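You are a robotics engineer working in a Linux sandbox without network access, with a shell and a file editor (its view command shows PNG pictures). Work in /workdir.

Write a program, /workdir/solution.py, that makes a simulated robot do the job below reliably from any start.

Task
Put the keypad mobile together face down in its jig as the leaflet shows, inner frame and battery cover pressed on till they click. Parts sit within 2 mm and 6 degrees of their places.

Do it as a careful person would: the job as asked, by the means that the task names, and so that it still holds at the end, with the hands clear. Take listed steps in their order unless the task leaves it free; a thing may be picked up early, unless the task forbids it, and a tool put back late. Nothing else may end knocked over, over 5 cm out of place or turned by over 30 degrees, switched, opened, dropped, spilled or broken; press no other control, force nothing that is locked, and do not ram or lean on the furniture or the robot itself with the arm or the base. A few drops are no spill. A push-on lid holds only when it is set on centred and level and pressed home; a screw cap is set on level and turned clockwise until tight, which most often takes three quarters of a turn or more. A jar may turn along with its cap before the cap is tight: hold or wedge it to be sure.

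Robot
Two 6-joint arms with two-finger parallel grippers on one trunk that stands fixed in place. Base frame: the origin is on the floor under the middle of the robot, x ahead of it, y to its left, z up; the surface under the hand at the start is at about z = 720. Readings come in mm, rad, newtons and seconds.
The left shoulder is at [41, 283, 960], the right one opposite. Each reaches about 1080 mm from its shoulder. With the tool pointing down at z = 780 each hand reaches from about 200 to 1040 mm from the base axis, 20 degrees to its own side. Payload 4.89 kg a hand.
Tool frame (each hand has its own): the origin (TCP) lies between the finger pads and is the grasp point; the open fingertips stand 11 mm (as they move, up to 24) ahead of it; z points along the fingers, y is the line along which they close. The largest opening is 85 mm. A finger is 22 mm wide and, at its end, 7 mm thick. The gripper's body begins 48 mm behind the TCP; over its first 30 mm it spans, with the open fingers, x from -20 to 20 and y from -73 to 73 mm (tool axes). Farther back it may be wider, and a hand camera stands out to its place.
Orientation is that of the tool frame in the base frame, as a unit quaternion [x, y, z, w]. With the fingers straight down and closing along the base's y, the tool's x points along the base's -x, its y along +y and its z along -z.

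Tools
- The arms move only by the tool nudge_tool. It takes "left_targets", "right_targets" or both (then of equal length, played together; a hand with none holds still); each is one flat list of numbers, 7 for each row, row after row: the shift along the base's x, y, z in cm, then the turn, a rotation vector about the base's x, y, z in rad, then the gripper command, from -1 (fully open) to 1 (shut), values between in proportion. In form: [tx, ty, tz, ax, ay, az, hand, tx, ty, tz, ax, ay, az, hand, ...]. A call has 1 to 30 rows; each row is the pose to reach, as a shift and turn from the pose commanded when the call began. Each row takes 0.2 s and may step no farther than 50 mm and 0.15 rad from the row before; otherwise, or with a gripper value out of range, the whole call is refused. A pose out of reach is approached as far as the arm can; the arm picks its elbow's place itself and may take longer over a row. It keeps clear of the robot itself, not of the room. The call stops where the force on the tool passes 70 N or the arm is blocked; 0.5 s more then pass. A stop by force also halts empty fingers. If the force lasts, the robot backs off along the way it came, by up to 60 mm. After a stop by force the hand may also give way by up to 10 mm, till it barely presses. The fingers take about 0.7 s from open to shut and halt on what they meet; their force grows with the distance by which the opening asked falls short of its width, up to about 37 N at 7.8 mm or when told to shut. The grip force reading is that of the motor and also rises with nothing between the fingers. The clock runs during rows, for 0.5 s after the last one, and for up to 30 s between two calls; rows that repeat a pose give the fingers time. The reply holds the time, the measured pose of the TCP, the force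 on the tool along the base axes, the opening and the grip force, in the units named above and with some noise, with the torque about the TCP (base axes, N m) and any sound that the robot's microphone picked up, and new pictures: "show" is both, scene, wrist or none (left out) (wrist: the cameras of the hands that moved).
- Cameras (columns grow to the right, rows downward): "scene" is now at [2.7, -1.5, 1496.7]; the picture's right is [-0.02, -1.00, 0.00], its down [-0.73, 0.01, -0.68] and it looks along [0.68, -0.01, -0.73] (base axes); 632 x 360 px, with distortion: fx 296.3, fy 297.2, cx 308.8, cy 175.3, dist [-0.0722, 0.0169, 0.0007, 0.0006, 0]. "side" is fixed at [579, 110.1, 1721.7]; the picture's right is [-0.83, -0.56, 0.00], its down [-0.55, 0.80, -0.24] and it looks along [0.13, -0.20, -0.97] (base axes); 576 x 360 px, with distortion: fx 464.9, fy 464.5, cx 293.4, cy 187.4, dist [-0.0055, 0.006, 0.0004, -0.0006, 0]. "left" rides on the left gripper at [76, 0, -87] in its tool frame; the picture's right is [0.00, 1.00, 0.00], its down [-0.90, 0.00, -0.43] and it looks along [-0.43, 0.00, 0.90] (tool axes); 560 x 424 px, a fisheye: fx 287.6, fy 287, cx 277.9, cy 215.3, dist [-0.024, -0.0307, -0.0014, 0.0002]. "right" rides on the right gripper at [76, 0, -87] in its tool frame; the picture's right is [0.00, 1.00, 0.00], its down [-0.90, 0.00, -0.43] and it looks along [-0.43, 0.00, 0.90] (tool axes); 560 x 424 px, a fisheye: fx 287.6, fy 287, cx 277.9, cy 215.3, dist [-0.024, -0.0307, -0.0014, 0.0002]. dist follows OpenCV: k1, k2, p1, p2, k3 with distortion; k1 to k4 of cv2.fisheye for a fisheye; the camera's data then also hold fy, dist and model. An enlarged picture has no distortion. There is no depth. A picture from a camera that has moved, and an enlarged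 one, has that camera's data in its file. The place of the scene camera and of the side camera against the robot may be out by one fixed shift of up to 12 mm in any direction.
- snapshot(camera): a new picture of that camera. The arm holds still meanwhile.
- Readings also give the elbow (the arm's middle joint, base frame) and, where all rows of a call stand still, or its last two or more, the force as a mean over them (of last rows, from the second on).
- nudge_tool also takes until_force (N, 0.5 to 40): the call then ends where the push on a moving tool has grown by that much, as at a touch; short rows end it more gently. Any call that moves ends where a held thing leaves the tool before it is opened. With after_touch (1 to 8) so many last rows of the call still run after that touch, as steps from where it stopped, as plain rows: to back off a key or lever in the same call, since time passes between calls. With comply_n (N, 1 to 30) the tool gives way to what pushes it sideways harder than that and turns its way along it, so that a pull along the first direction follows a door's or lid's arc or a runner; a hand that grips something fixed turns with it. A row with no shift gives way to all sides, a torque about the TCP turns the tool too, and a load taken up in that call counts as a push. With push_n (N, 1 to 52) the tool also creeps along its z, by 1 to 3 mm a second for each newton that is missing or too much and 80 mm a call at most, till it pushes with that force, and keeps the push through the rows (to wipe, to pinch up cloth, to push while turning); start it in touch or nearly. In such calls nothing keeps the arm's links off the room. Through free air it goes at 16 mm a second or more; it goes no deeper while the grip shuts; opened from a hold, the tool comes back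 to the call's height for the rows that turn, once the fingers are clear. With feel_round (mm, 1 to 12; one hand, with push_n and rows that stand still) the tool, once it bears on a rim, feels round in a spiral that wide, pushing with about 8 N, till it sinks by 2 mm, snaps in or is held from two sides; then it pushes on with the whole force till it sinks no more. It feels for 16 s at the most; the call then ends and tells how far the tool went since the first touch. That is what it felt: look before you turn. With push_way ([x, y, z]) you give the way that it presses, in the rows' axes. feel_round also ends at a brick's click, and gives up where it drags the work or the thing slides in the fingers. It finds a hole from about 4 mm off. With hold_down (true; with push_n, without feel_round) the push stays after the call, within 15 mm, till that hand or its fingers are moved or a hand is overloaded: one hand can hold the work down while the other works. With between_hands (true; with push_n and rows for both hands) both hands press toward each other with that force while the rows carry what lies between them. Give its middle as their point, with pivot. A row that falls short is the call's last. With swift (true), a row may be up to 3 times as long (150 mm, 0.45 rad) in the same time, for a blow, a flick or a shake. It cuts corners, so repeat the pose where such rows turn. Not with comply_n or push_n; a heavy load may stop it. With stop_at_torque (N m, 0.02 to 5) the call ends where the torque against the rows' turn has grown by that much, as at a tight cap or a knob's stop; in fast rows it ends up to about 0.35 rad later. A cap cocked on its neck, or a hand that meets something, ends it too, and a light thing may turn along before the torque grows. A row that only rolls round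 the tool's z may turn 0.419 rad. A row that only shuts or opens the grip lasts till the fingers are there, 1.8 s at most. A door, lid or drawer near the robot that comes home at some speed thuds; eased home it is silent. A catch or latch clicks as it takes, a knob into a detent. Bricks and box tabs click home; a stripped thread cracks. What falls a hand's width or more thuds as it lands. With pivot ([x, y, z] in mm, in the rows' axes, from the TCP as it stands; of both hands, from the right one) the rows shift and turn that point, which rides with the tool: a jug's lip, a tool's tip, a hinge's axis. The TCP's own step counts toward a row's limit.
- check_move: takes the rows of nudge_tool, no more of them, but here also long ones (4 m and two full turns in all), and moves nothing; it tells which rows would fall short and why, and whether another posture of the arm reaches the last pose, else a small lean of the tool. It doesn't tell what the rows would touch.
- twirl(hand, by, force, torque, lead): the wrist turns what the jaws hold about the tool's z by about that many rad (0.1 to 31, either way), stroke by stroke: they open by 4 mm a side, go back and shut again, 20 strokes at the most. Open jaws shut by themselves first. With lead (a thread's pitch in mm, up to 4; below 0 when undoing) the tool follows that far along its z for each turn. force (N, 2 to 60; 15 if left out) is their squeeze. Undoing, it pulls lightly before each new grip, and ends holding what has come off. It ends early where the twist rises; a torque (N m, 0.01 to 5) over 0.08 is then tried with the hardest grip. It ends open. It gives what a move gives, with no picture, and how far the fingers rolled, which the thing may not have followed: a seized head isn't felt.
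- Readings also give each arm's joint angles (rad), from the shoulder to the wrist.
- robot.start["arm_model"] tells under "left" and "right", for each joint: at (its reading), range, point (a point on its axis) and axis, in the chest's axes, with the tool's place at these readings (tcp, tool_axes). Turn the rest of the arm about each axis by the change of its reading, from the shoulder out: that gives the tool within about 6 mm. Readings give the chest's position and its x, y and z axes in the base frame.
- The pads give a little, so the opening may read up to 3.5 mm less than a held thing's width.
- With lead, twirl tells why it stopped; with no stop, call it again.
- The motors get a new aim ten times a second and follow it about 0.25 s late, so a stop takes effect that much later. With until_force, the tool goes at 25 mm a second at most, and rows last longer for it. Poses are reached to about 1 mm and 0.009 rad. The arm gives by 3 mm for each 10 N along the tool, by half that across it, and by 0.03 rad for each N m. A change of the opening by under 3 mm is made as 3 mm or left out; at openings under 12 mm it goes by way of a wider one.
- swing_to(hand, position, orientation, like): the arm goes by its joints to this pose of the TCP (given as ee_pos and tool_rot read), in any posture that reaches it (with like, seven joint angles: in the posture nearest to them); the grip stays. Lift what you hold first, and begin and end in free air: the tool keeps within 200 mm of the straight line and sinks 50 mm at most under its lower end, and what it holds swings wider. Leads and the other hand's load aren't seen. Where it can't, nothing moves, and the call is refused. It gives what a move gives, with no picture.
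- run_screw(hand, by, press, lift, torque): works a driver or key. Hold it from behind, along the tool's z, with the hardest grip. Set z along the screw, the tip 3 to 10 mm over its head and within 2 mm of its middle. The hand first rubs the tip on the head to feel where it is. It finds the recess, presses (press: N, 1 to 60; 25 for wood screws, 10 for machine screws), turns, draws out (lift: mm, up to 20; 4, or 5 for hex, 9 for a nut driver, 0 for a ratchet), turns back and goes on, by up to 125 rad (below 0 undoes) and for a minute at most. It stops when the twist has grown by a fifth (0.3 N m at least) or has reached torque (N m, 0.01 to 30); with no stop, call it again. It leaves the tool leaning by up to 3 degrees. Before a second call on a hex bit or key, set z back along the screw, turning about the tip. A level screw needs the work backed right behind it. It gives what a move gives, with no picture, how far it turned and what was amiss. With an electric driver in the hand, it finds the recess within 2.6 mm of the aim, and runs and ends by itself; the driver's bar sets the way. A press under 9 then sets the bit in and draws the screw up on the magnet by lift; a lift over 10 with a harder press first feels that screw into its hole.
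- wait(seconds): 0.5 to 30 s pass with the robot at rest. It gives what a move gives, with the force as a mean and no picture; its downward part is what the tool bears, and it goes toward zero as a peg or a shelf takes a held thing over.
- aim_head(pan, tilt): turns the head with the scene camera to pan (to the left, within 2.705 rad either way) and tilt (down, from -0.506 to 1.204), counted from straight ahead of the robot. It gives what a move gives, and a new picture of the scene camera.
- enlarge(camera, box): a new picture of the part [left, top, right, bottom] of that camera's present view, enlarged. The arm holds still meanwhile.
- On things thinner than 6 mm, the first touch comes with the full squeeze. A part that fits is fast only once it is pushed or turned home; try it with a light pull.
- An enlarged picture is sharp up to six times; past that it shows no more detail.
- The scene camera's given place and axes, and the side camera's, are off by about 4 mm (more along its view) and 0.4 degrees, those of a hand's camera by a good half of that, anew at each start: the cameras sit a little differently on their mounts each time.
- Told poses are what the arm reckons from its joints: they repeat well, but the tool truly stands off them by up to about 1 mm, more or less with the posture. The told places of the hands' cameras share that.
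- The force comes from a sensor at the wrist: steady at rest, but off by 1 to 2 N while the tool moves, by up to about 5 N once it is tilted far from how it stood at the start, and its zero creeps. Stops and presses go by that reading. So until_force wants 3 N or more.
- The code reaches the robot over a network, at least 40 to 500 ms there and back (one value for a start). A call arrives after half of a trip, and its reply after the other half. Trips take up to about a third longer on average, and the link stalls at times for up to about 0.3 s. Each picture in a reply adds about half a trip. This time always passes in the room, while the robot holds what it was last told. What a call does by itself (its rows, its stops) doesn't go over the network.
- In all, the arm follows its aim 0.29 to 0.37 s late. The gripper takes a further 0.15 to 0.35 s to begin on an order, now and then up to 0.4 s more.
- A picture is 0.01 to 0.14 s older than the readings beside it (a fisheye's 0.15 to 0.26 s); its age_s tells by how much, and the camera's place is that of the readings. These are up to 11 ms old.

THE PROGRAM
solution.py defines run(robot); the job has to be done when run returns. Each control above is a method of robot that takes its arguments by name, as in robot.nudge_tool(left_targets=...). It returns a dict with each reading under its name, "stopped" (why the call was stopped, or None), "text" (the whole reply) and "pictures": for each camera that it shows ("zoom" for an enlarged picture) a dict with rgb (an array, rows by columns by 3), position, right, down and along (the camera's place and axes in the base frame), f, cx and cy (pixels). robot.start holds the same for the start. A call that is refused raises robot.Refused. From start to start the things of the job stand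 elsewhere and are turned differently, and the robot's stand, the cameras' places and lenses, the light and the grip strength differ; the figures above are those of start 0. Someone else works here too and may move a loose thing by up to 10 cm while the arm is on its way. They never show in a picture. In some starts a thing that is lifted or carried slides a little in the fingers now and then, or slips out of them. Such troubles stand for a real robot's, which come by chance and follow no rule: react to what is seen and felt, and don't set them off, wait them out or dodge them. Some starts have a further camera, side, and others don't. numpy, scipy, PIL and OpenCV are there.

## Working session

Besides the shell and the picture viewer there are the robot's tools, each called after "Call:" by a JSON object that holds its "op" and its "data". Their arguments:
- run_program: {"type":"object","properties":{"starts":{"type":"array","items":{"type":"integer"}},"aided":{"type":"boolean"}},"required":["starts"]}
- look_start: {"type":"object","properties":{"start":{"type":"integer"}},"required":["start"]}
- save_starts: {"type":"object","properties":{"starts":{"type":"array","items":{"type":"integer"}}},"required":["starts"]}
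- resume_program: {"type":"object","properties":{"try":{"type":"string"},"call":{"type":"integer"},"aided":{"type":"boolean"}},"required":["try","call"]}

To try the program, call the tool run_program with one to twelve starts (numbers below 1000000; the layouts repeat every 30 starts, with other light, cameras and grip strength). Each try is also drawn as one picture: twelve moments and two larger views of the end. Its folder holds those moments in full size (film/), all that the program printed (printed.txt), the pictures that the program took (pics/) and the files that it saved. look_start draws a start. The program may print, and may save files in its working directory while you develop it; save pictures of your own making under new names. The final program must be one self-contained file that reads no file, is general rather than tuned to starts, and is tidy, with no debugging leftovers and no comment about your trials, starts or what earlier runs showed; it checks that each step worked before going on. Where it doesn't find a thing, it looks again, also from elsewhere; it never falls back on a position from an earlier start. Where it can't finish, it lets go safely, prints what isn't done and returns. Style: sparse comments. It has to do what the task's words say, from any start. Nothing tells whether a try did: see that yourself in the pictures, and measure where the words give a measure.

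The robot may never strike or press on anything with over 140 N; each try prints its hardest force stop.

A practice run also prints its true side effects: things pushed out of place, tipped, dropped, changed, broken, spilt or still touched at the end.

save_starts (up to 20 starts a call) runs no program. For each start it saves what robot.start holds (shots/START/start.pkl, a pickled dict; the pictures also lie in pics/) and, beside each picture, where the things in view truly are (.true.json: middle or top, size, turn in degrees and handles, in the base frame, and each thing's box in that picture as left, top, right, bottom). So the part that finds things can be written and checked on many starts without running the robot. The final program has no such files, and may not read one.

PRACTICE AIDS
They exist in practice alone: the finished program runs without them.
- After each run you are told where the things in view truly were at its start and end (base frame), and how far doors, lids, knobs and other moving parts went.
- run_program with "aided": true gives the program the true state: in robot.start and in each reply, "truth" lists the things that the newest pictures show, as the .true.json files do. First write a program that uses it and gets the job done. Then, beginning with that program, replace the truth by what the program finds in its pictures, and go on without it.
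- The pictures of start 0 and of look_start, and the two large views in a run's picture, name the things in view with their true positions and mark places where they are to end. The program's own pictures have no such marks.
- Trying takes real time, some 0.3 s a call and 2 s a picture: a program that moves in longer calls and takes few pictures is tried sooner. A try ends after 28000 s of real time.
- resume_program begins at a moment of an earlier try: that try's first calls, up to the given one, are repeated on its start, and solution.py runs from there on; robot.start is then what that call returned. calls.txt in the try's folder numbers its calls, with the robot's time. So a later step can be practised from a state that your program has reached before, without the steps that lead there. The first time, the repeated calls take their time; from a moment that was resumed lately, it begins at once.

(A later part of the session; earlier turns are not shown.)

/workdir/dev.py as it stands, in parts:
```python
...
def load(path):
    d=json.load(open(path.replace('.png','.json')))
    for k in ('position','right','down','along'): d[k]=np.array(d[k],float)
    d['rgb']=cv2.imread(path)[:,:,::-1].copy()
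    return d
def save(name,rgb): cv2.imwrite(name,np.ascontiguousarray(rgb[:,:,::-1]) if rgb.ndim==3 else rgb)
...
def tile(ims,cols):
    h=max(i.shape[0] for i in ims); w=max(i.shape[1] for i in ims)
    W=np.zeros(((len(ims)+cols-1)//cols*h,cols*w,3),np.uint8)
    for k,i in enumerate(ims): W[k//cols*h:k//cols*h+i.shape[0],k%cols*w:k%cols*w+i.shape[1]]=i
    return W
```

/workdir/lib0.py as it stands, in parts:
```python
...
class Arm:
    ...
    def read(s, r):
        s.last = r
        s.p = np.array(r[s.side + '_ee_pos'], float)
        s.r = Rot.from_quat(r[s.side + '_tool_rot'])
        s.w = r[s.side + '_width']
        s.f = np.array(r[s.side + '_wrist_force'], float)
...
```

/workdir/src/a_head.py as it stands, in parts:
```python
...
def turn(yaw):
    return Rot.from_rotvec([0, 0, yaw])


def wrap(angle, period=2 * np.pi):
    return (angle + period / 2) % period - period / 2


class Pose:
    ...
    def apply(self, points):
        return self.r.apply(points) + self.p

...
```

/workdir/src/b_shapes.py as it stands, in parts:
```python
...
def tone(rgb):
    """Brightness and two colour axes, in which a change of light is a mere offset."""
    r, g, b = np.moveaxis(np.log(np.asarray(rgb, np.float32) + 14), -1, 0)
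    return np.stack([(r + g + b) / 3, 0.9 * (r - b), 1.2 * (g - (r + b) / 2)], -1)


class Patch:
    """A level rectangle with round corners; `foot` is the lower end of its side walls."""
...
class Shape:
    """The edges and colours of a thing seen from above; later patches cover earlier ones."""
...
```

View /workdir/tmp/a.png

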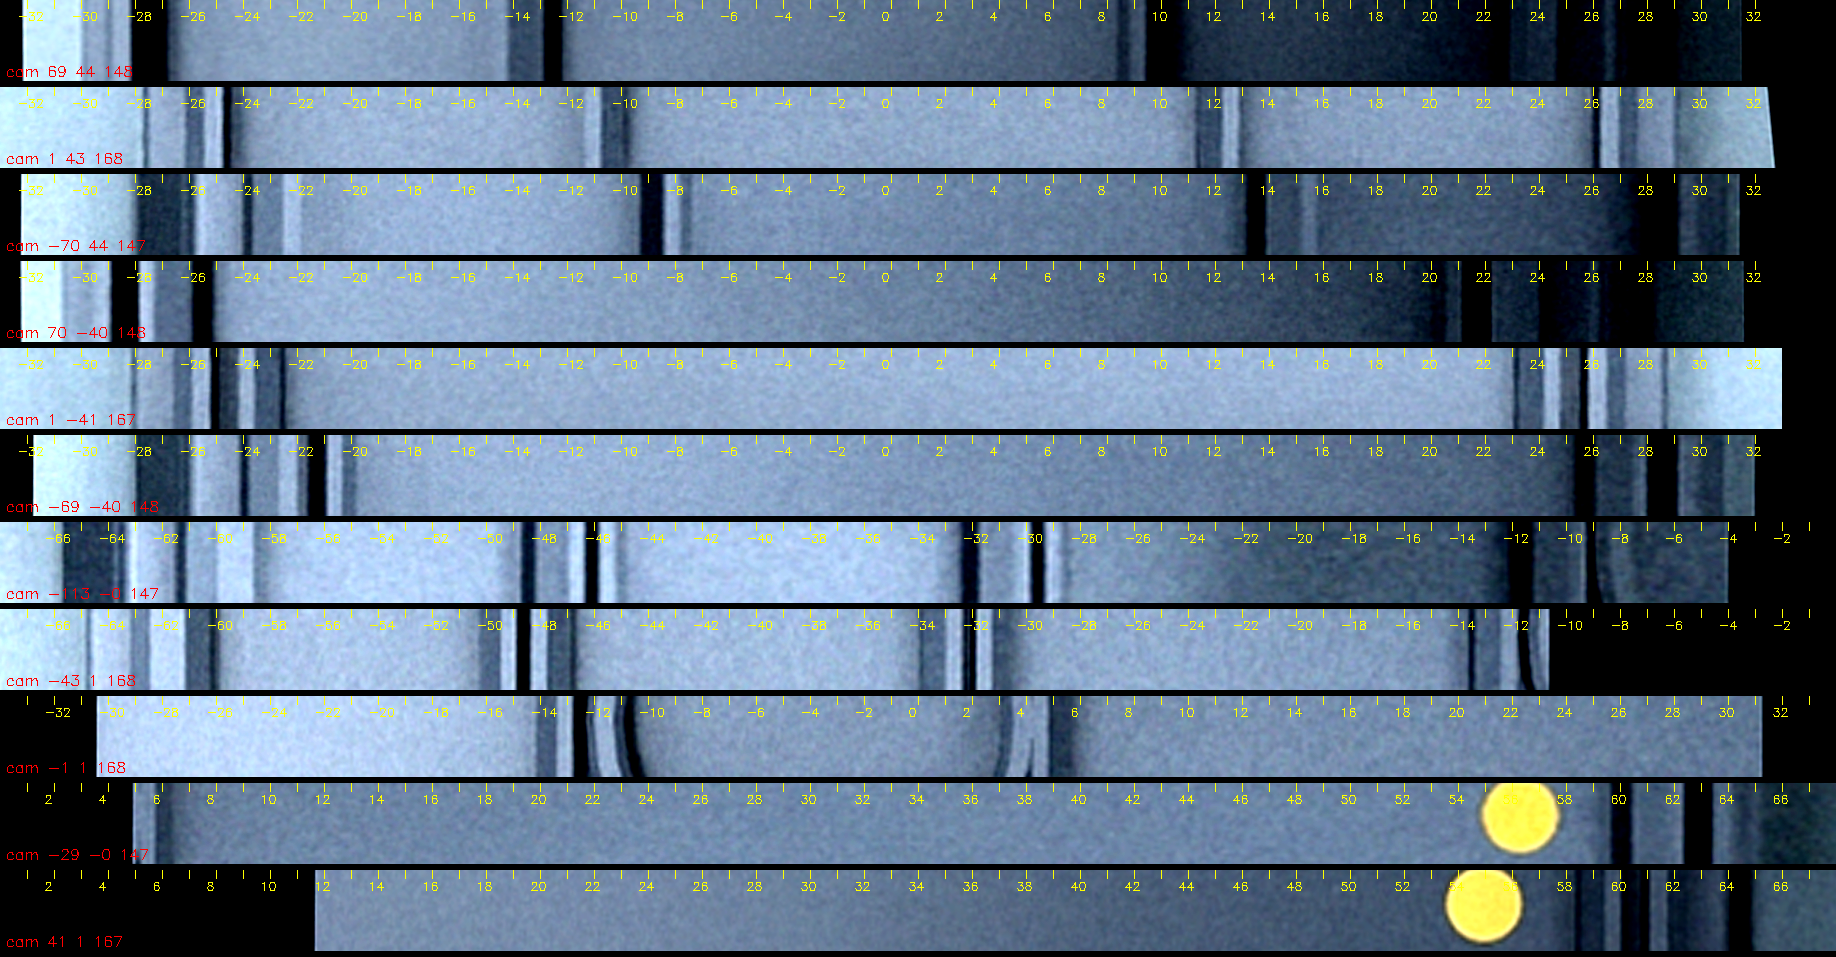

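View /workdir/tmp/b.png

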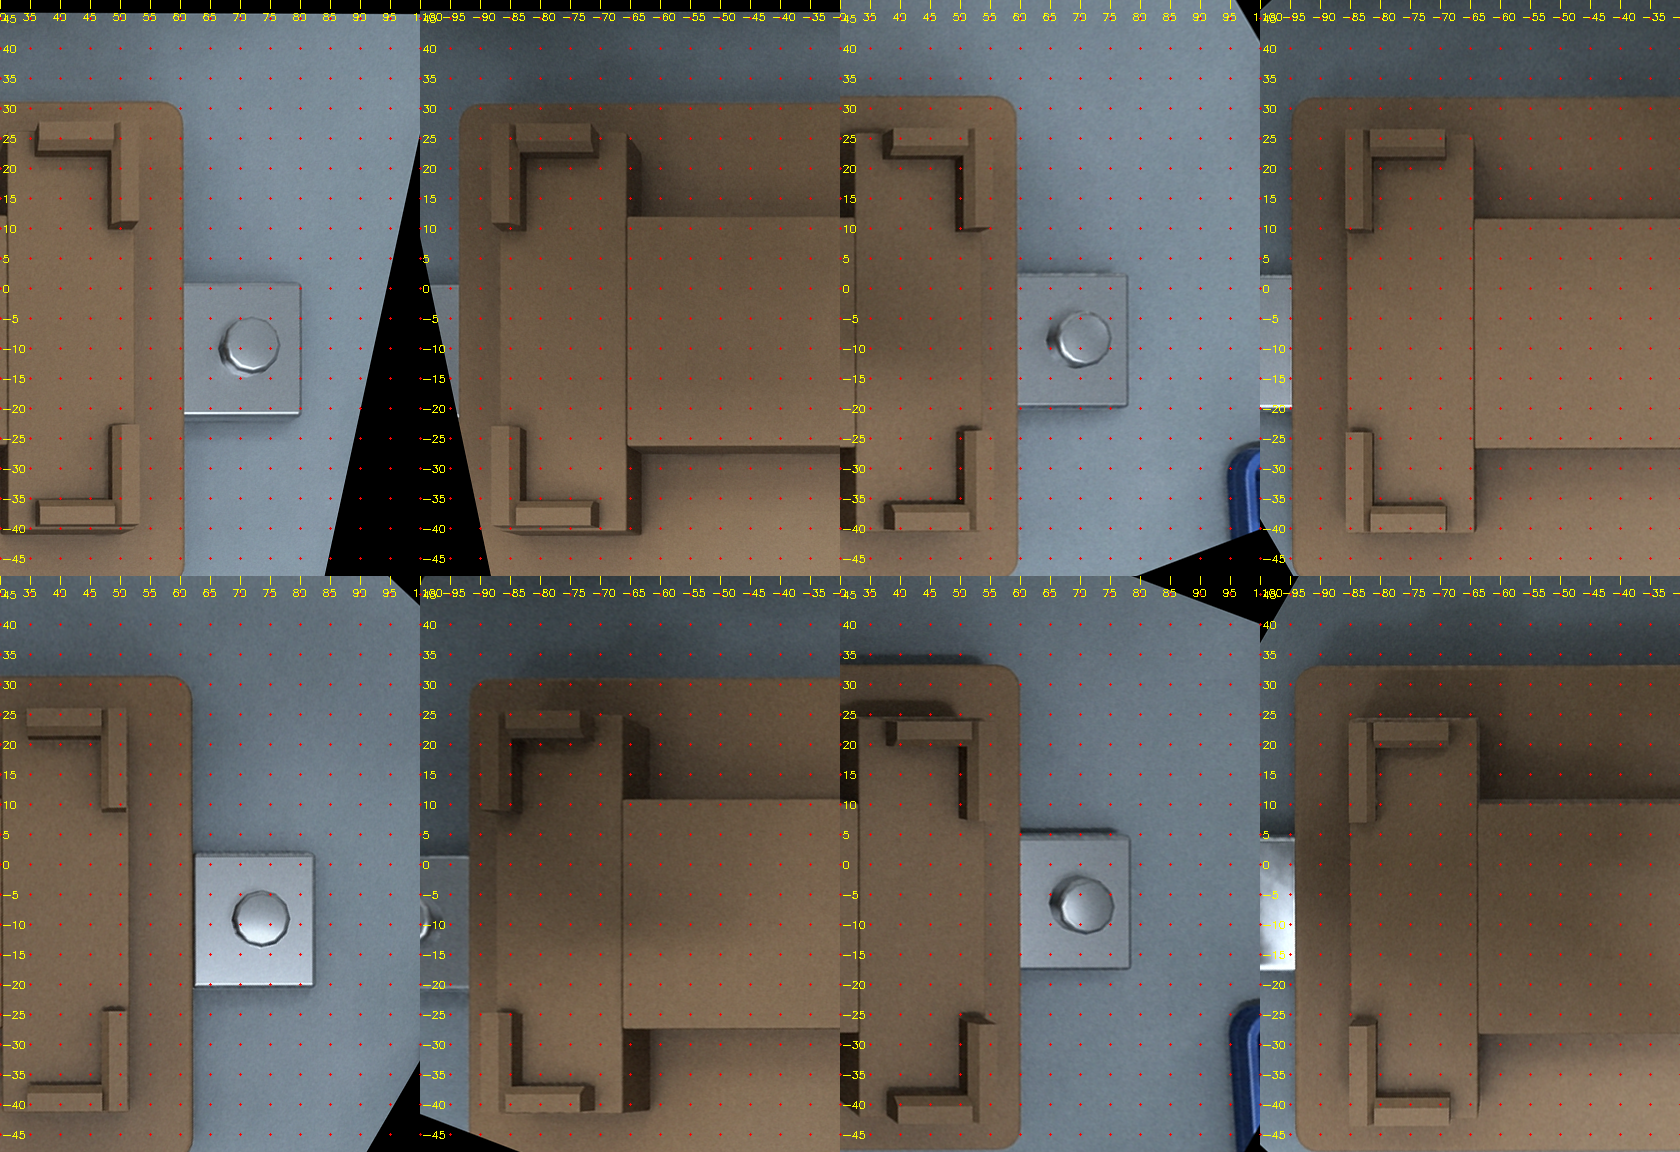

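```bash
cd /workdir; cat > src/c_vision.py <<'E'

# ---------------------------------------------------------------- vision

class View:
    """One picture with its camera. `hides` holds tests for points that the camera can't see."""

    def __init__(self, picture, mount=None, hides=()):
        self.rgb = picture.get('rgb')
        axes = np.array([picture['right'], picture['down'], picture['along']], float).T
        self.told = Pose(picture['position'], Rot.from_matrix(axes))
        self.pose = self.told if mount is None else self.told @ mount
        self.focal = np.array([picture['f'], picture.get('fy', picture['f'])])
        self.centre = np.array([picture['cx'], picture['cy']])
        self.model, self.dist = picture.get('model'), picture.get('dist')
        self.hides = list(hides)

    def project(self, points, pose=None):
        x, y, z = (pose or self.pose).inv().apply(points).T
        z = np.maximum(z, 1e-3)
        a, b, k = x / z, y / z, self.dist
        r2 = a * a + b * b + 1e-12
        if self.model == 'fisheye':
            t = np.arctan(np.sqrt(r2))
            m = t * (1 + k[0] * t**2 + k[1] * t**4 + k[2] * t**6 + k[3] * t**8) / np.sqrt(r2)
            a, b = a * m, b * m
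        elif k is not None:
            m = 1 + k[0] * r2 + k[1] * r2**2 + k[4] * r2**3
            a, b = (a * m + 2 * k[2] * a * b + k[3] * (r2 + 2 * a * a),
                    b * m + 2 * k[3] * a * b + k[2] * (r2 + 2 * b * b))
        return self.centre + self.focal * np.stack([a, b], -1)

    def sees(self, points, pixels, margin=3):
        height, width = self.rgb.shape[:2]
        ok = (pixels > margin).all(1) & (pixels < [width - 1 - margin, height - 1 - margin]).all(1)
        if self.model == 'fisheye':
            ok &= np.linalg.norm(pixels - self.centre, axis=1) < 0.9 * self.focal[0]
        for hides in self.hides:
            ok &= ~hides(self.pose.p, points)
        return ok

    def detail(self, point):
        """Pixels to the millimetre at a point."""
        return self.focal[0] / max((self.pose.inv().apply(point))[2], 1)

    def sample(self, pixels, blur=0.0):
        rgb = self.rgb.astype(np.float32)
        if blur > 0.3:
            rgb = cv2.GaussianBlur(rgb, (0, 0), blur)
        pixels = np.clip(pixels, -10, 10000).astype(np.float32)
        return cv2.remap(rgb, pixels[..., 0], pixels[..., 1], cv2.INTER_LINEAR, borderMode=cv2.BORDER_REPLICATE)


class Plan:
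    """Views redrawn as a map of the plane z = 0 of `pose`, with the colour edges in it."""

    def __init__(self, views, pose, half, scale):
        self.pose, self.scale = pose, scale
        self.half = np.ceil(np.array(half) * scale).astype(int)
        ys, xs = np.mgrid[-self.half[1]:self.half[1] + 1, -self.half[0]:self.half[0] + 1] / scale
        points = pose.apply(np.stack([xs, ys, 0 * xs], -1).reshape(-1, 3))
        self.rgb = np.zeros(xs.shape + (3,), np.float32)
        slope = np.zeros(xs.shape + (2, 3), np.float32)
        depth = np.zeros(xs.shape, np.float32)
        for view in views:
            pixels = view.project(points)
            seen = view.sees(points, pixels, 1).reshape(xs.shape)
            if not seen.any():
                continue
            inside = cv2.distanceTransform(seen.astype(np.uint8), cv2.DIST_C, 3)
            rgb = view.sample(pixels.reshape(xs.shape + (2,)), 0.4 * view.detail(points[seen.ravel()].mean(0)) / scale)
            smooth = tone(cv2.GaussianBlur(rgb, (0, 0), 0.9))
            use = (inside > depth) & (inside > 2)
            self.rgb[use], depth[use] = rgb[use], inside[use]
            slope[use] = np.stack(np.gradient(smooth, axis=(1, 0)), 2)[use]
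        self.seen = depth > 0
        unit = slope / np.sqrt((slope**2).sum((2, 3), keepdims=True) + 0.03**2)
        gx, gy = unit[:, :, 0], unit[:, :, 1]
        self.layers = [np.dstack([gx, (gx**2 - gy**2).sum(-1)]), np.dstack([gy, 2 * (gx * gy).sum(-1)])]

    def points(self, rows, columns):
        xy = (np.stack([columns, rows], -1) - self.half) / self.scale
        return self.pose.apply(np.c_[xy, np.zeros(len(xy))])

    def search(self, shape, yaws, allowed=None, count=1, signed=False):
        """The best places of a shape whose top lies in the plane, as (score, pose), best first."""
        use = ~shape.foot & (np.abs(shape.points[:, 2] - shape.top) < 4)
        weights = shape.weights[use] / shape.weights[use].sum()
        steps = shape.steps[use] / (np.linalg.norm(shape.steps[use], axis=1, keepdims=True) + 1e-6)
        plain = np.where(shape.outer[use], 0.4 if signed else 1.0, 0.0)
        reach = int(np.linalg.norm(shape.points[:, :2], axis=1).max() * self.scale) + 2
        if allowed is None:
            allowed = np.ones(self.seen.shape, bool)
        rows, columns = np.nonzero(allowed)
        if not len(rows):
            return []
        top, left, bottom, right = rows.min(), columns.min(), rows.max() + 1, columns.max() + 1
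        layers = [np.pad(a, ((reach, reach), (reach, reach), (0, 0)))[top:bottom + 2 * reach, left:right + 2 * reach]
                  for a in self.layers]
        best = np.full((bottom - top, right - left), -1, np.float32)
        best_yaw = np.zeros_like(best)
        for yaw in yaws:
            spot = np.rint(turn(yaw).apply(shape.points[use])[:, :2] * self.scale).astype(int) + reach
            nx, ny, _ = turn(yaw).apply(shape.normals[use]).T
            score = 0
            for layer, n, twice in zip(layers, (nx, ny), (nx**2 - ny**2, 2 * nx * ny)):
                kernel = np.zeros((2 * reach + 1, 2 * reach + 1, 4), np.float32)
                np.add.at(kernel, (spot[:, 1], spot[:, 0]),
                          np.c_[steps * (n * (1 - plain))[:, None], twice * plain] * weights[:, None])
                score = score + cv2.matchTemplate(layer, kernel, cv2.TM_CCORR)
            best_yaw[score > best] = yaw
            best = np.maximum(best, score)
        best[~allowed[top:bottom, left:right]] = -1
        found = []
        for _ in range(count):
            row, column = np.unravel_index(best.argmax(), best.shape)
            if best[row, column] <= 0:
                break
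            r = self.pose.r * turn(best_yaw[row, column])
            at = self.points([row + top], [column + left])[0]
            found.append((float(best[row, column]), Pose(at - r.apply(UP) * shape.top, r)))
            cv2.circle(best, (int(column), int(row)), int(shape.size.min() * self.scale * 0.6), -1, -1)
        return found


def yaw_range(shape, scale, spread=np.pi):
    step = min(2.0 / (np.linalg.norm(shape.size) / 2 * scale), 0.25)
    spread = min(spread, shape.period / 2)
    return np.linspace(-spread, spread, 2 * int(np.ceil(spread / step)) + 1) if spread > 0.01 else [0.0]


def find_edges(shape, view, pose, span):
    """Looks for each edge of the shape across its expected place, `span` mm to either side."""
    points, normals = pose.apply(shape.points), pose.r.apply(shape.normals)
    ray = view.pose.p - points
    facing = (ray * normals).sum(1) / np.linalg.norm(ray, axis=1)
    walled = np.array([p.foot is not None for p in shape.patches])[shape.patch]
    crease = walled & ~shape.foot & (facing > 0)
    pixels = view.project(points)
    index = np.nonzero(view.sees(points, pixels, 5) & (~shape.foot | (facing > 0)) & (~crease | (facing > 0.15)))[0]
    if not len(index):
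        return index, np.zeros((0, 2)), np.zeros((0, 2)), np.zeros(0)
    points, normals, pixels, crease = points[index], normals[index], pixels[index], crease[index]
    along = view.project(points + 0.1 * np.cross(pose.r.apply(UP), normals)) - pixels
    along /= np.linalg.norm(along, axis=1, keepdims=True)
    across = along[:, ::-1] * [1, -1]
    across *= np.sign(((view.project(points + 0.1 * normals) - pixels) * across).sum(1))[:, None]
    span = max(span * view.detail(pose.p), 1.5)
    offsets = np.arange(-np.ceil(span) - 3, np.ceil(span) + 3.1, 0.5)
    line = pixels[:, None] + offsets[:, None] * across[:, None]
    strips = view.sample(np.concatenate([line + k * along[:, None] for k in range(-2, 3)]))
    profile = strips.reshape((5,) + line.shape[:2] + (3,)).mean(0)
    slope = 2 * gaussian_filter1d(tone(profile), 1.8, axis=1, order=1)
    steps = np.where(crease[:, None], [-1.0, 0, 0], shape.steps[index])
    steps /= np.linalg.norm(steps, axis=1, keepdims=True) + 1e-6
    free = shape.outer[index] & ~crease
    response = np.where(free[:, None], np.linalg.norm(slope * [0.7, 1.3, 1.3], axis=2), (slope * steps[:, None]).sum(2))
    peaks = (response >= np.roll(response, 1, 1)) & (response >= np.roll(response, -1, 1)) & (np.abs(offsets) <= span)
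    rank = np.where(peaks, np.sqrt(np.maximum(response, 0)) * np.exp(-0.5 * (offsets / span)**2), 0)
    rows, at = np.arange(len(index)), rank.argmax(1)
    strength = np.where(rank.max(1) > 0, response[rows, at], 0)
    # The place comes from the plain grey levels, which blur shifts to neither side.
    plain = gaussian_filter1d(profile, 1.8, axis=1, order=1)
    plain = (plain * plain[rows, at][:, None]).sum(2)
    at = np.clip(at, 4, len(offsets) - 5)
    for _ in range(3):
        at = at + (plain[rows, at + 1] > plain[rows, at]) - (plain[rows, at - 1] > plain[rows, at])
    a, b, c = plain[rows, at - 1], plain[rows, at], plain[rows, at + 1]
    offset = offsets[at] + 0.5 * np.clip(0.5 * (a - c) / np.minimum(a - 2 * b + c, -1e-9), -1, 1)
    weight = shape.weights[index] * np.where(crease, 0.25, 1) * np.clip(strength / 0.02 - 0.4, 0, 1)
    return index, pixels + offset[:, None] * across, across, weight


def nudged(pose, change):
    return Pose(pose.p + change[:3], Rot.from_rotvec(change[3:6]) * pose.r)


def fit(shape, views, guess, slack, spans=(1.5, 0.7, 0.3, 0.2), mount=None):
    """Fits a shape's pose to the edges in the views.

    `slack` is the doubt about the guess in x, y, z and the three turns. With `mount`, six more
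    values are fitted: how the camera truly sits. Returns the pose, the share of the edges in
    view that were found, the share in view, and the mount.
    """
    slack = np.array(slack, float)
    x = np.zeros(len(slack))

    def misses(x, edges):
        pose = nudged(guess, x)
        return np.concatenate([
            ((view.project(pose.apply(shape.points[index]), mount and view.told @ nudged(mount, x[6:])) - at)
             * across).sum(1) / view.detail(pose.p) for view, (index, at, across, _) in edges])

    for span in spans:
        if mount:
            for view in views:
                view.pose = view.told @ nudged(mount, x[6:])
        edges = [(view, find_edges(shape, view, nudged(guess, x), span)) for view in views]
        edges = [e for e in edges if len(e[1][0])]
        if sum(len(e[1][0]) for e in edges) < 12:
            return guess, 0.0, 0.0, mount
        weight = np.concatenate([e[1][3] for e in edges])
        pixel = 1 / np.mean([view.detail(guess.p) for view, _ in edges])
        width = max(span / 4, 0.4 * pixel)
        tiny = 1e-3 * slack
        miss = misses(x, edges)
        slopes = np.stack([(misses(x + d, edges) - miss) / d.sum() for d in np.diag(tiny)], 1)
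        change = np.zeros(len(x))
        for soft in (2, 1.5, 1, 1, 1):
            left = miss + slopes @ change
            w = weight / (1 + (left / (soft * width))**2)**2 / (3 * width)**2
            change = -np.linalg.solve(slopes.T @ (slopes * w[:, None]) + np.diag(slack**-2.0),
                                      slopes.T @ (w * miss) + x / slack**2)
        x = x + change
    index = np.concatenate([e[1][0] for e in edges])
    good = (np.abs(misses(x, edges)) < max(0.2, 1.2 * pixel)) & (weight > 0)
    support = (shape.weights[index] * good).sum() / shape.weights[index].sum()
    in_view = shape.weights[np.unique(index[~shape.foot[index]])].sum() / shape.weights[~shape.foot].sum()
    return nudged(guess, x), support, in_view, mount and nudged(mount, x[6:])

E
cat > src/d_models.py <<'E'

# ---------------------------------------------------------------- the things

# Every thing has x towards the phone's foot and z = 0 at its underside.
JIG = Shape([Patch('brown', 8, 156, 80, 4, foot=0)], np.pi)
SHAPES = {
    'front shell': Shape([Patch('blue', 4, 128, 56, 6, foot=0.3),
                          Patch('black', 1.5, 36, 30, 1, x=-25),
                          Patch('table', 1.5, 42, 36, 2, x=23)]),
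    'earpiece': Shape([Patch('red', 5, 9, 18, 1, foot=0)]
                      + [Patch('gold', 5, 2.5, y=y, weight=2) for y in (-5, 5)], np.pi),
    'charging socket': Shape([Patch('silver', 5, 10, 14, 1, foot=0),
                              Patch('gold', 5, 4, 10, weight=2)], np.pi),
    'display': Shape([Patch('white', 4.5, 42, 36, 1, foot=0),
                      Patch('pale', 4.5, 38, 32, 1),
                      Patch('amber', 4.5, 16, 18, 1, x=13, weight=2)]),
    'keypad': Shape([Patch('pale', 6.7, 46, 40, 1, foot=1.5),
                     Patch('dark', 6.7, 6, 34, 1, x=-18)]
                    + [Patch('dark', 6.7, 3.2, x=x, y=y)
                       for x in (-8.2, 0, 8.2, 16.4) for y in (-11.6, 0, 11.6)]),
    'main board': Shape([Patch('green', 1.6, 120, 44, 1.5, foot=0),
                         Patch('silver', 3, 28, 30, x=-36, y=-1),
                         Patch('silver', 3, 18, 14, x=-6.5, y=-9)]
                        + [Patch('gold', 2.2, 5, 3, x=53.5, y=y) for y in (-6, 0, 6)]),
    'inner frame': Shape([Patch('grey', 6.8, 128, 56, 6, foot=0)]
                         + [Patch('gold', 6.8, 2.8, x=55, y=y, weight=3) for y in (-6, 0, 6)]),
    'camera': Shape([Patch('black', 5.5, 12, 12, 1, foot=0),
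                     Patch('silver', 5.5, 9), Patch('navy', 5.5, 6)], np.pi / 2),
    'vibration motor': Shape([Patch('brass', 5.5, 13, foot=0), Patch('black', 5.5, 8)], 0.01),
    'torch lamp': Shape([Patch('yellow', 5.5, 9, 20, 1, foot=0)]
                        + [Patch('white', 5.5, 5.6, y=y) for y in (-5, 5)], np.pi),
    'ringer': Shape([Patch('orange', 5.5, 16, 30, 2, foot=0), Patch('pale', 5.5, 12, 25)], np.pi),
    'battery': Shape([Patch('black', 5.5, 52, 44, 1.5, foot=0),
                      Patch('white', 5.5, 47, 39),
                      Patch('red', 5.5, 8, 40, x=22)]
                     + [Patch('gold', 5.5, 4, 4, x=24, y=y) for y in (-6, 0, 6)]),
    'battery cover': Shape([Patch('blue', 7, 128, 56, 6, foot=0),
                            Patch('white', 7, 6, 17, 2.5, x=-55, weight=2),
                            Patch('silver', 7, 12, x=-40.5, weight=2),
                            Patch('black', 7, 7, x=-40.5, weight=2)]),
}

E
cat > dv.py <<'E'
import pickle, time, glob, sys, os
for _f in sorted(glob.glob('/workdir/src/[a-z]_*.py')): exec(compile(open(_f).read(),_f,'exec'))
from dev import tile, save, load, grid
def key(n): return [k for k in SHAPES if n.endswith(k)][-1] if n!='jig' else n
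def overlay(shape,view,pose,span=0.3):
    im=view.rgb.copy()
    idx,at,ac,w=find_edges(shape,view,pose,span)
    u=view.project(pose.apply(shape.points[idx])) if len(idx) else []
    for p,a,ww in zip(u,at,w):
        ok=ww>0 and np.linalg.norm(p-a)/view.detail(pose.p)<0.2
        cv2.circle(im,(int(p[0]*8),int(p[1]*8)),12,(0,255,0) if ok else (255,0,255),-1,cv2.LINE_AA,3)
    return im
def per_patch(shape,view,pose,span=0.6):
    """median outward miss (mm) for each patch and side"""
    idx,at,ac,w=find_edges(shape,view,pose,span)
    P=pose.apply(shape.points[idx]); u=view.project(P)
    k=((view.project(P+0.1*pose.r.apply(shape.normals[idx]))-u)*ac).sum(1)*10
    m=((at-u)*ac).sum(1)/k
    out={}
    for p in np.unique(shape.patch[idx]):
        row=[]
        for n in ((-1,0),(1,0),(0,-1),(0,1)):
            s=(shape.patch[idx]==p)&(shape.normals[idx,:2]@n>0.85)&(w>0.3)&~shape.foot[idx]
            row.append(np.median(m[s]) if s.sum() else np.nan)
        out[p]=np.array(row)
    return out
E
cat > t1.py <<'E'
from dv import *
np.set_printoptions(precision=2,suppress=True,linewidth=200)
d=pickle.load(open('runs/005_start0/parts.pkl','rb')); ims=[]
for (n,k),(p,t) in d.items():
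    sh=JIG if n=='jig' else SHAPES[key(n)]
    v=View(p); z0=728 if 'board' in n else 720
    sc=min(3,110/sh.size.max())
    t0=time.time()
    pl=Plan([v],Pose([t['centre'][0],t['centre'][1],z0+sh.top]),[sh.size.max()/2+25]*2,sc)
    r=pl.search(sh,yaw_range(sh,sc),count=1)
    pose,sup,inv,_=fit(sh,[v],r[0][1],[3,3,3,.003,.003,.1])
    print(f"{n:24s}",k,'%.2f'%r[0][0],pose.p-[t['centre'][0],t['centre'][1],z0],'%.1f'%np.degrees(wrap(pose.yaw-np.radians(t['yaw']),sh.period)),'%.2f %.2f'%(sup,inv),'%.1fs'%(time.time()-t0))
    if k==0: print('      ',' '.join(f'{a}:{b}' for a,b in per_patch(sh,v,pose).items()))
    ims.append(cv2.resize(overlay(sh,v,pose),(280,280),interpolation=cv2.INTER_AREA))
save('tmp/a.png',tile(ims,7))
E
python3 t1.py
```

```text
blue front shell         0 0.93 [ 0.96 -4.49 -0.1 ] -0.8 0.91 1.00 2.7s
       0:[ 0.01 -0.04  0.03  0.05] 1:[-0.06 -0.07 -0.08 -0.07] 2:[-0.04 -0.75 -0.16 -0.11]
blue front shell         1 0.90 [-1.05 -4.77 -0.49] -0.8 0.67 0.99 2.6s
silver charging socket   0 0.95 [ 1.72 -3.16 -1.04] -0.3 0.88 0.79 0.5s
       0:[  nan -0.07   nan -0.33] 1:[ 0.   -0.    0.    0.01]
silver charging socket   1 0.91 [ 2.39 -3.57 -1.88] -0.2 0.96 1.00 0.5s
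yellow torch lamp        0 0.98 [ 1.8  -3.55 -1.24] -0.3 1.00 0.70 0.8s
       0:[  nan -0.01   nan  0.01] 1:[0.02 0.08 0.02 0.08] 2:[ 0.02  0.08 -0.04  0.14]
yellow torch lamp        1 0.96 [ 3.27 -4.05 -2.78] -0.3 0.94 1.00 0.8s
black phone camera       0 0.93 [ 1.61 -4.2  -0.36] -0.7 0.96 0.98 0.3s
       0:[  nan  0.14 -0.03 -0.01] 1:[0.18 0.01 0.1  0.11] 2:[ 0.07 -0.03  0.02  0.01]
black phone camera       1 0.93 [ 0.24 -4.81  0.73] -1.5 0.76 0.99 0.3s
gold vibration motor     0 0.99 [ 2.41 -3.83 -0.04] -0.1 0.98 0.83 0.0s
       0:[  nan -0.01  0.02  0.02] 1:[ 0.06 -0.    0.02  0.03]
gold vibration motor     1 0.98 [ 1.64 -4.62  0.1 ] -0.1 0.84 0.94 0.0s
orange ringer            0 0.98 [ 1.75 -4.26 -1.18] -0.4 0.93 0.74 1.6s
       0:[ 0.04 -0.01 -0.01  0.01] 1:[0.   0.08 0.01 0.13]
orange ringer            1 0.96 [ 2.73 -4.8  -1.9 ] -0.3 0.98 0.99 1.6s
keypad mobile battery    0 0.92 [ 1.44 -3.62 -0.58] -0.7 0.97 0.90 5.0s
       0:[-0.01 -0.18 -0.04 -0.07] 1:[0.02  nan 0.09 0.  ] 2:[-0.01 -0.18  0.16  0.02] 3:[-0.03  0.17  0.14 -0.01] 4:[-0.03  0.17  0.12 -0.  ] 5:[-0.03  0.15  0.11  0.01]
keypad mobile battery    1 0.86 [ 1.82 -3.94 -0.79] -0.8 0.87 0.88 5.2s
red earpiece             0 0.98 [-0.08 -0.4   1.12] -0.2 1.00 0.68 0.7s
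       0:[  nan -0.01  0.02  0.  ] 1:[-0.04  0.05 -0.    0.01] 2:[-0.05  0.06 -0.05  0.03]
red earpiece             1 0.93 [ 0.72 -0.18 -0.18] -0.1 1.00 0.91 0.7s
white display            0 0.94 [-0.06  0.64  2.17] 0.2 0.99 0.95 5.4s
       0:[-0.19   nan -0.13 -0.01] 1:[-0.01  0.02 -0.    0.01] 2:[0.02 0.03 0.02 0.01]
white display            1 0.69 [0.83 0.87 1.66] 0.2 0.84 1.00 5.4s
grey keypad              0 0.94 [0.49 0.39 1.1 ] 0.3 0.99 0.88 5.1s
       0:[-0.06 -0.01 -0.     nan] 1:[ 0.1  -0.    0.22  0.02] 2:[ 0.05 -0.    0.17 -0.11] 3:[ 0.07 -0.    0.12 -0.06] 4:[ 0.06  0.    0.07 -0.  ] 5:[ 0.06 -0.    0.17 -0.11] 6:[ 0.06  0.    0.12 -0.05] 7:[0.06 0.01 0.06 0.  ] 8:[ 0.05 -0.    0.17 -0.1 ] 9:[ 0.05  0.    0.12 -0.05] 10:[0.06 0.01 0.06 0.  ] 11:[ 0.06 -0.    0.16 -0.09] 12:[ 0.06  0.01  0.11 -0.05] 13:[0.05 0.01 0.06 0.01]
grey keypad              1 0.94 [0.36 0.56 0.62] 0.4 0.99 1.00 5.1s
green main board         0 0.95 [-0.65 -0.51  1.44] 0.6 0.90 0.79 2.7s
       0:[ 0.06  0.04 -0.   -0.03] 1:[-0.01 -0.24 -0.21 -0.  ] 2:[ 0.38   nan -0.21 -0.09] 3:[  nan -0.8  -0.14  0.06] 4:[  nan   nan -0.12  0.07] 5:[  nan   nan -0.14  0.05]
green main board         1 0.92 [ 1.66  0.44 -0.31] 0.5 0.67 1.00 2.7s
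grey inner frame         0 0.73 [1.26 0.69 0.08] -0.2 0.81 1.00 2.8s
       0:[-0.01 -0.01  0.45  0.01] 1:[-0.07 -0.14  0.01 -0.23] 2:[-0.05 -0.13 -0.06 -0.15] 3:[-0.08 -0.14 -0.14 -0.08]
grey inner frame         1 0.77 [0.53 0.72 1.96] -0.1 0.72 0.99 2.9s
blue battery cover       0 0.95 [ 0.02 -0.36  1.43] 0.3 0.95 1.00 2.8s
       0:[ 0.25 -0.    0.01  0.01] 1:[-0.01  0.14  0.04 -0.02] 2:[-0.06 -0.11 -0.09 -0.11] 3:[-0.14 -0.12 -0.1  -0.13]
blue battery cover       1 0.96 [ 0.54 -0.16  1.02] 0.2 0.97 0.99 2.8s
jig                      0 0.76 [-0.68 14.6   0.21] -0.2 0.34 1.00 1.4s
       0:[  nan  0.04 -0.08 -0.  ]
jig                      1 0.65 [-1.54 13.18  1.25] 0.2 0.77 1.00 1.5s
```

```bash
cd /workdir; ls; ls src runs; wc -l src/*.py lib0.py dev.py dv.py; cat src/a_head.py src/b_shapes.py
```

```text
alltruth.pkl
cal1.py
cal1b.py
cal1c.py
cal1d.py
dev.py
devfit.py
dv.py
ex1.py
ex2.py
ex3.py
ex4.py
ex5.py
lib0.py
mont.py
ov.py
ov2.py
pics
runs
shots
solution.py
src
start0
t1.py
tmp
runs:
002_start0
003_start0
004_start0
005_start0
006_start0
007_start0
008_start0

src:
a_head.py
b_shapes.py
c_vision.py
d_models.py
   44 src/a_head.py
   77 src/b_shapes.py
  219 src/c_vision.py
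   42 src/d_models.py
   95 lib0.py
   29 dev.py
   26 dv.py
  532 total
"""Assembles the keypad mobile in its jig. Lengths in mm, angles in rad."""
import cv2
import numpy as np
from scipy.ndimage import gaussian_filter1d
from scipy.spatial.transform import Rotation as Rot

TABLE = 720.0
UP = np.array([0.0, 0.0, 1.0])


def turn(yaw):
    return Rot.from_rotvec([0, 0, yaw])


def wrap(angle, period=2 * np.pi):
    return (angle + period / 2) % period - period / 2


class Pose:
    def __init__(self, p, r=None):
        self.p = np.array(p, float)
        self.r = Rot.identity() if r is None else r

    def __matmul__(self, other):
        return Pose(self.apply(other.p), self.r * other.r)

    def apply(self, points):
        return self.r.apply(points) + self.p

    def inv(self):
        return Pose(-self.r.inv().apply(self.p), self.r.inv())

    def moved(self, shift):
        return Pose(self.p + shift, self.r)

    @property
    def yaw(self):
        x = self.r.apply([1, 0, 0])
        return np.arctan2(x[1], x[0])

    @property
    def tilt(self):
        return np.arccos(np.clip(self.r.apply(UP)[2], -1, 1))


# ---------------------------------------------------------------- shapes

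COLOURS = dict(
    table=(128, 140, 152), blue=(55, 95, 180), black=(45, 47, 52), dark=(62, 66, 76), grey=(92, 98, 110),
    pale=(145, 152, 168), silver=(190, 190, 198), white=(225, 228, 235), red=(195, 62, 60),
    gold=(200, 160, 70), brass=(180, 135, 35), amber=(185, 115, 25), orange=(230, 115, 55),
    yellow=(235, 200, 55), green=(42, 120, 72), navy=(28, 42, 90), brown=(150, 112, 78))


def tone(rgb):
    """Brightness and two colour axes, in which a change of light is a mere offset."""
    r, g, b = np.moveaxis(np.log(np.asarray(rgb, np.float32) + 14), -1, 0)
    return np.stack([(r + g + b) / 3, 0.9 * (r - b), 1.2 * (g - (r + b) / 2)], -1)


class Patch:
    """A level rectangle with round corners; `foot` is the lower end of its side walls."""

    def __init__(self, colour, z, lx, ly=None, r=0.0, x=0.0, y=0.0, foot=None, weight=1.0):
        self.colour, self.z, self.foot, self.weight = colour, z, foot, weight
        self.mid = np.array([x, y], float)
        self.r = lx / 2 if ly is None else max(r, 0.01)
        self.core = np.array([lx, ly or lx]) / 2 - self.r

    def distance(self, xy):
        d = np.abs(xy - self.mid) - self.core
        return np.linalg.norm(np.maximum(d, 0), axis=-1) + np.minimum(d.max(-1), 0) - self.r

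    def rim(self, gap):
        points, normals = [], []
        for k, sign in enumerate([(1, 1), (-1, 1), (-1, -1), (1, -1)]):
            corner = self.mid + self.core * sign
            n = int(round(self.r * np.pi / 2 / min(gap, 0.6 * self.r + 0.5)))
            for a in (k + (np.arange(n) + 0.5) / max(n, 1)) * np.pi / 2:
                normals.append(np.array([np.cos(a), np.sin(a)]))
                points.append(corner + self.r * normals[-1])
            out = np.array([np.cos((k + 1) * np.pi / 2), np.sin((k + 1) * np.pi / 2)])
            length = 2 * self.core[k % 2]
            n = int(round(length / gap))
            for t in (np.arange(n) + 0.5) / max(n, 1) * length:
                normals.append(out)
                points.append(corner + self.r * out + t * np.array([-out[1], out[0]]))
        return np.array(points), np.array(normals)


class Shape:
    """The edges and colours of a thing seen from above; later patches cover earlier ones."""

    def __init__(self, patches, period=2 * np.pi):
        self.patches, self.period = patches, period
        body = patches[0]
        self.size = 2 * (body.core + body.r)
        self.top = body.z
        gap = np.clip(self.size.sum() / 70, 0.6, 2.0)
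        rows = []
        for k, patch in enumerate(patches):
            xy, out = patch.rim(gap)
            inner, outer = self.cover(xy - 0.3 * out), self.cover(xy + 0.3 * out)
            for q, n, i, o in zip(xy, out, inner, outer):
                if i != k or o > k or not patch.weight:
                    continue
                step = tone(COLOURS[patches[o].colour if o >= 0 else 'table']) - tone(COLOURS[patch.colour])
                rows.append([*q, patch.z, *n, 0, *step, patch.weight, o < 0, 0, k])
                if patch.foot is not None:
                    rows.append([*q, patch.foot, *n, 0, *step, patch.weight, o < 0, 1, k])
        rows = np.array(rows)
        self.points, self.normals, self.steps = rows[:, :3], rows[:, 3:6], rows[:, 6:9]
        self.weights, self.outer, self.foot = rows[:, 9], rows[:, 10] > 0, rows[:, 11] > 0
        self.patch = rows[:, 12].astype(int)

    def cover(self, xy):
        index = np.full(len(xy), -1)
        for k, patch in enumerate(self.patches):
            index[patch.distance(xy) < 0] = k
        return index
```

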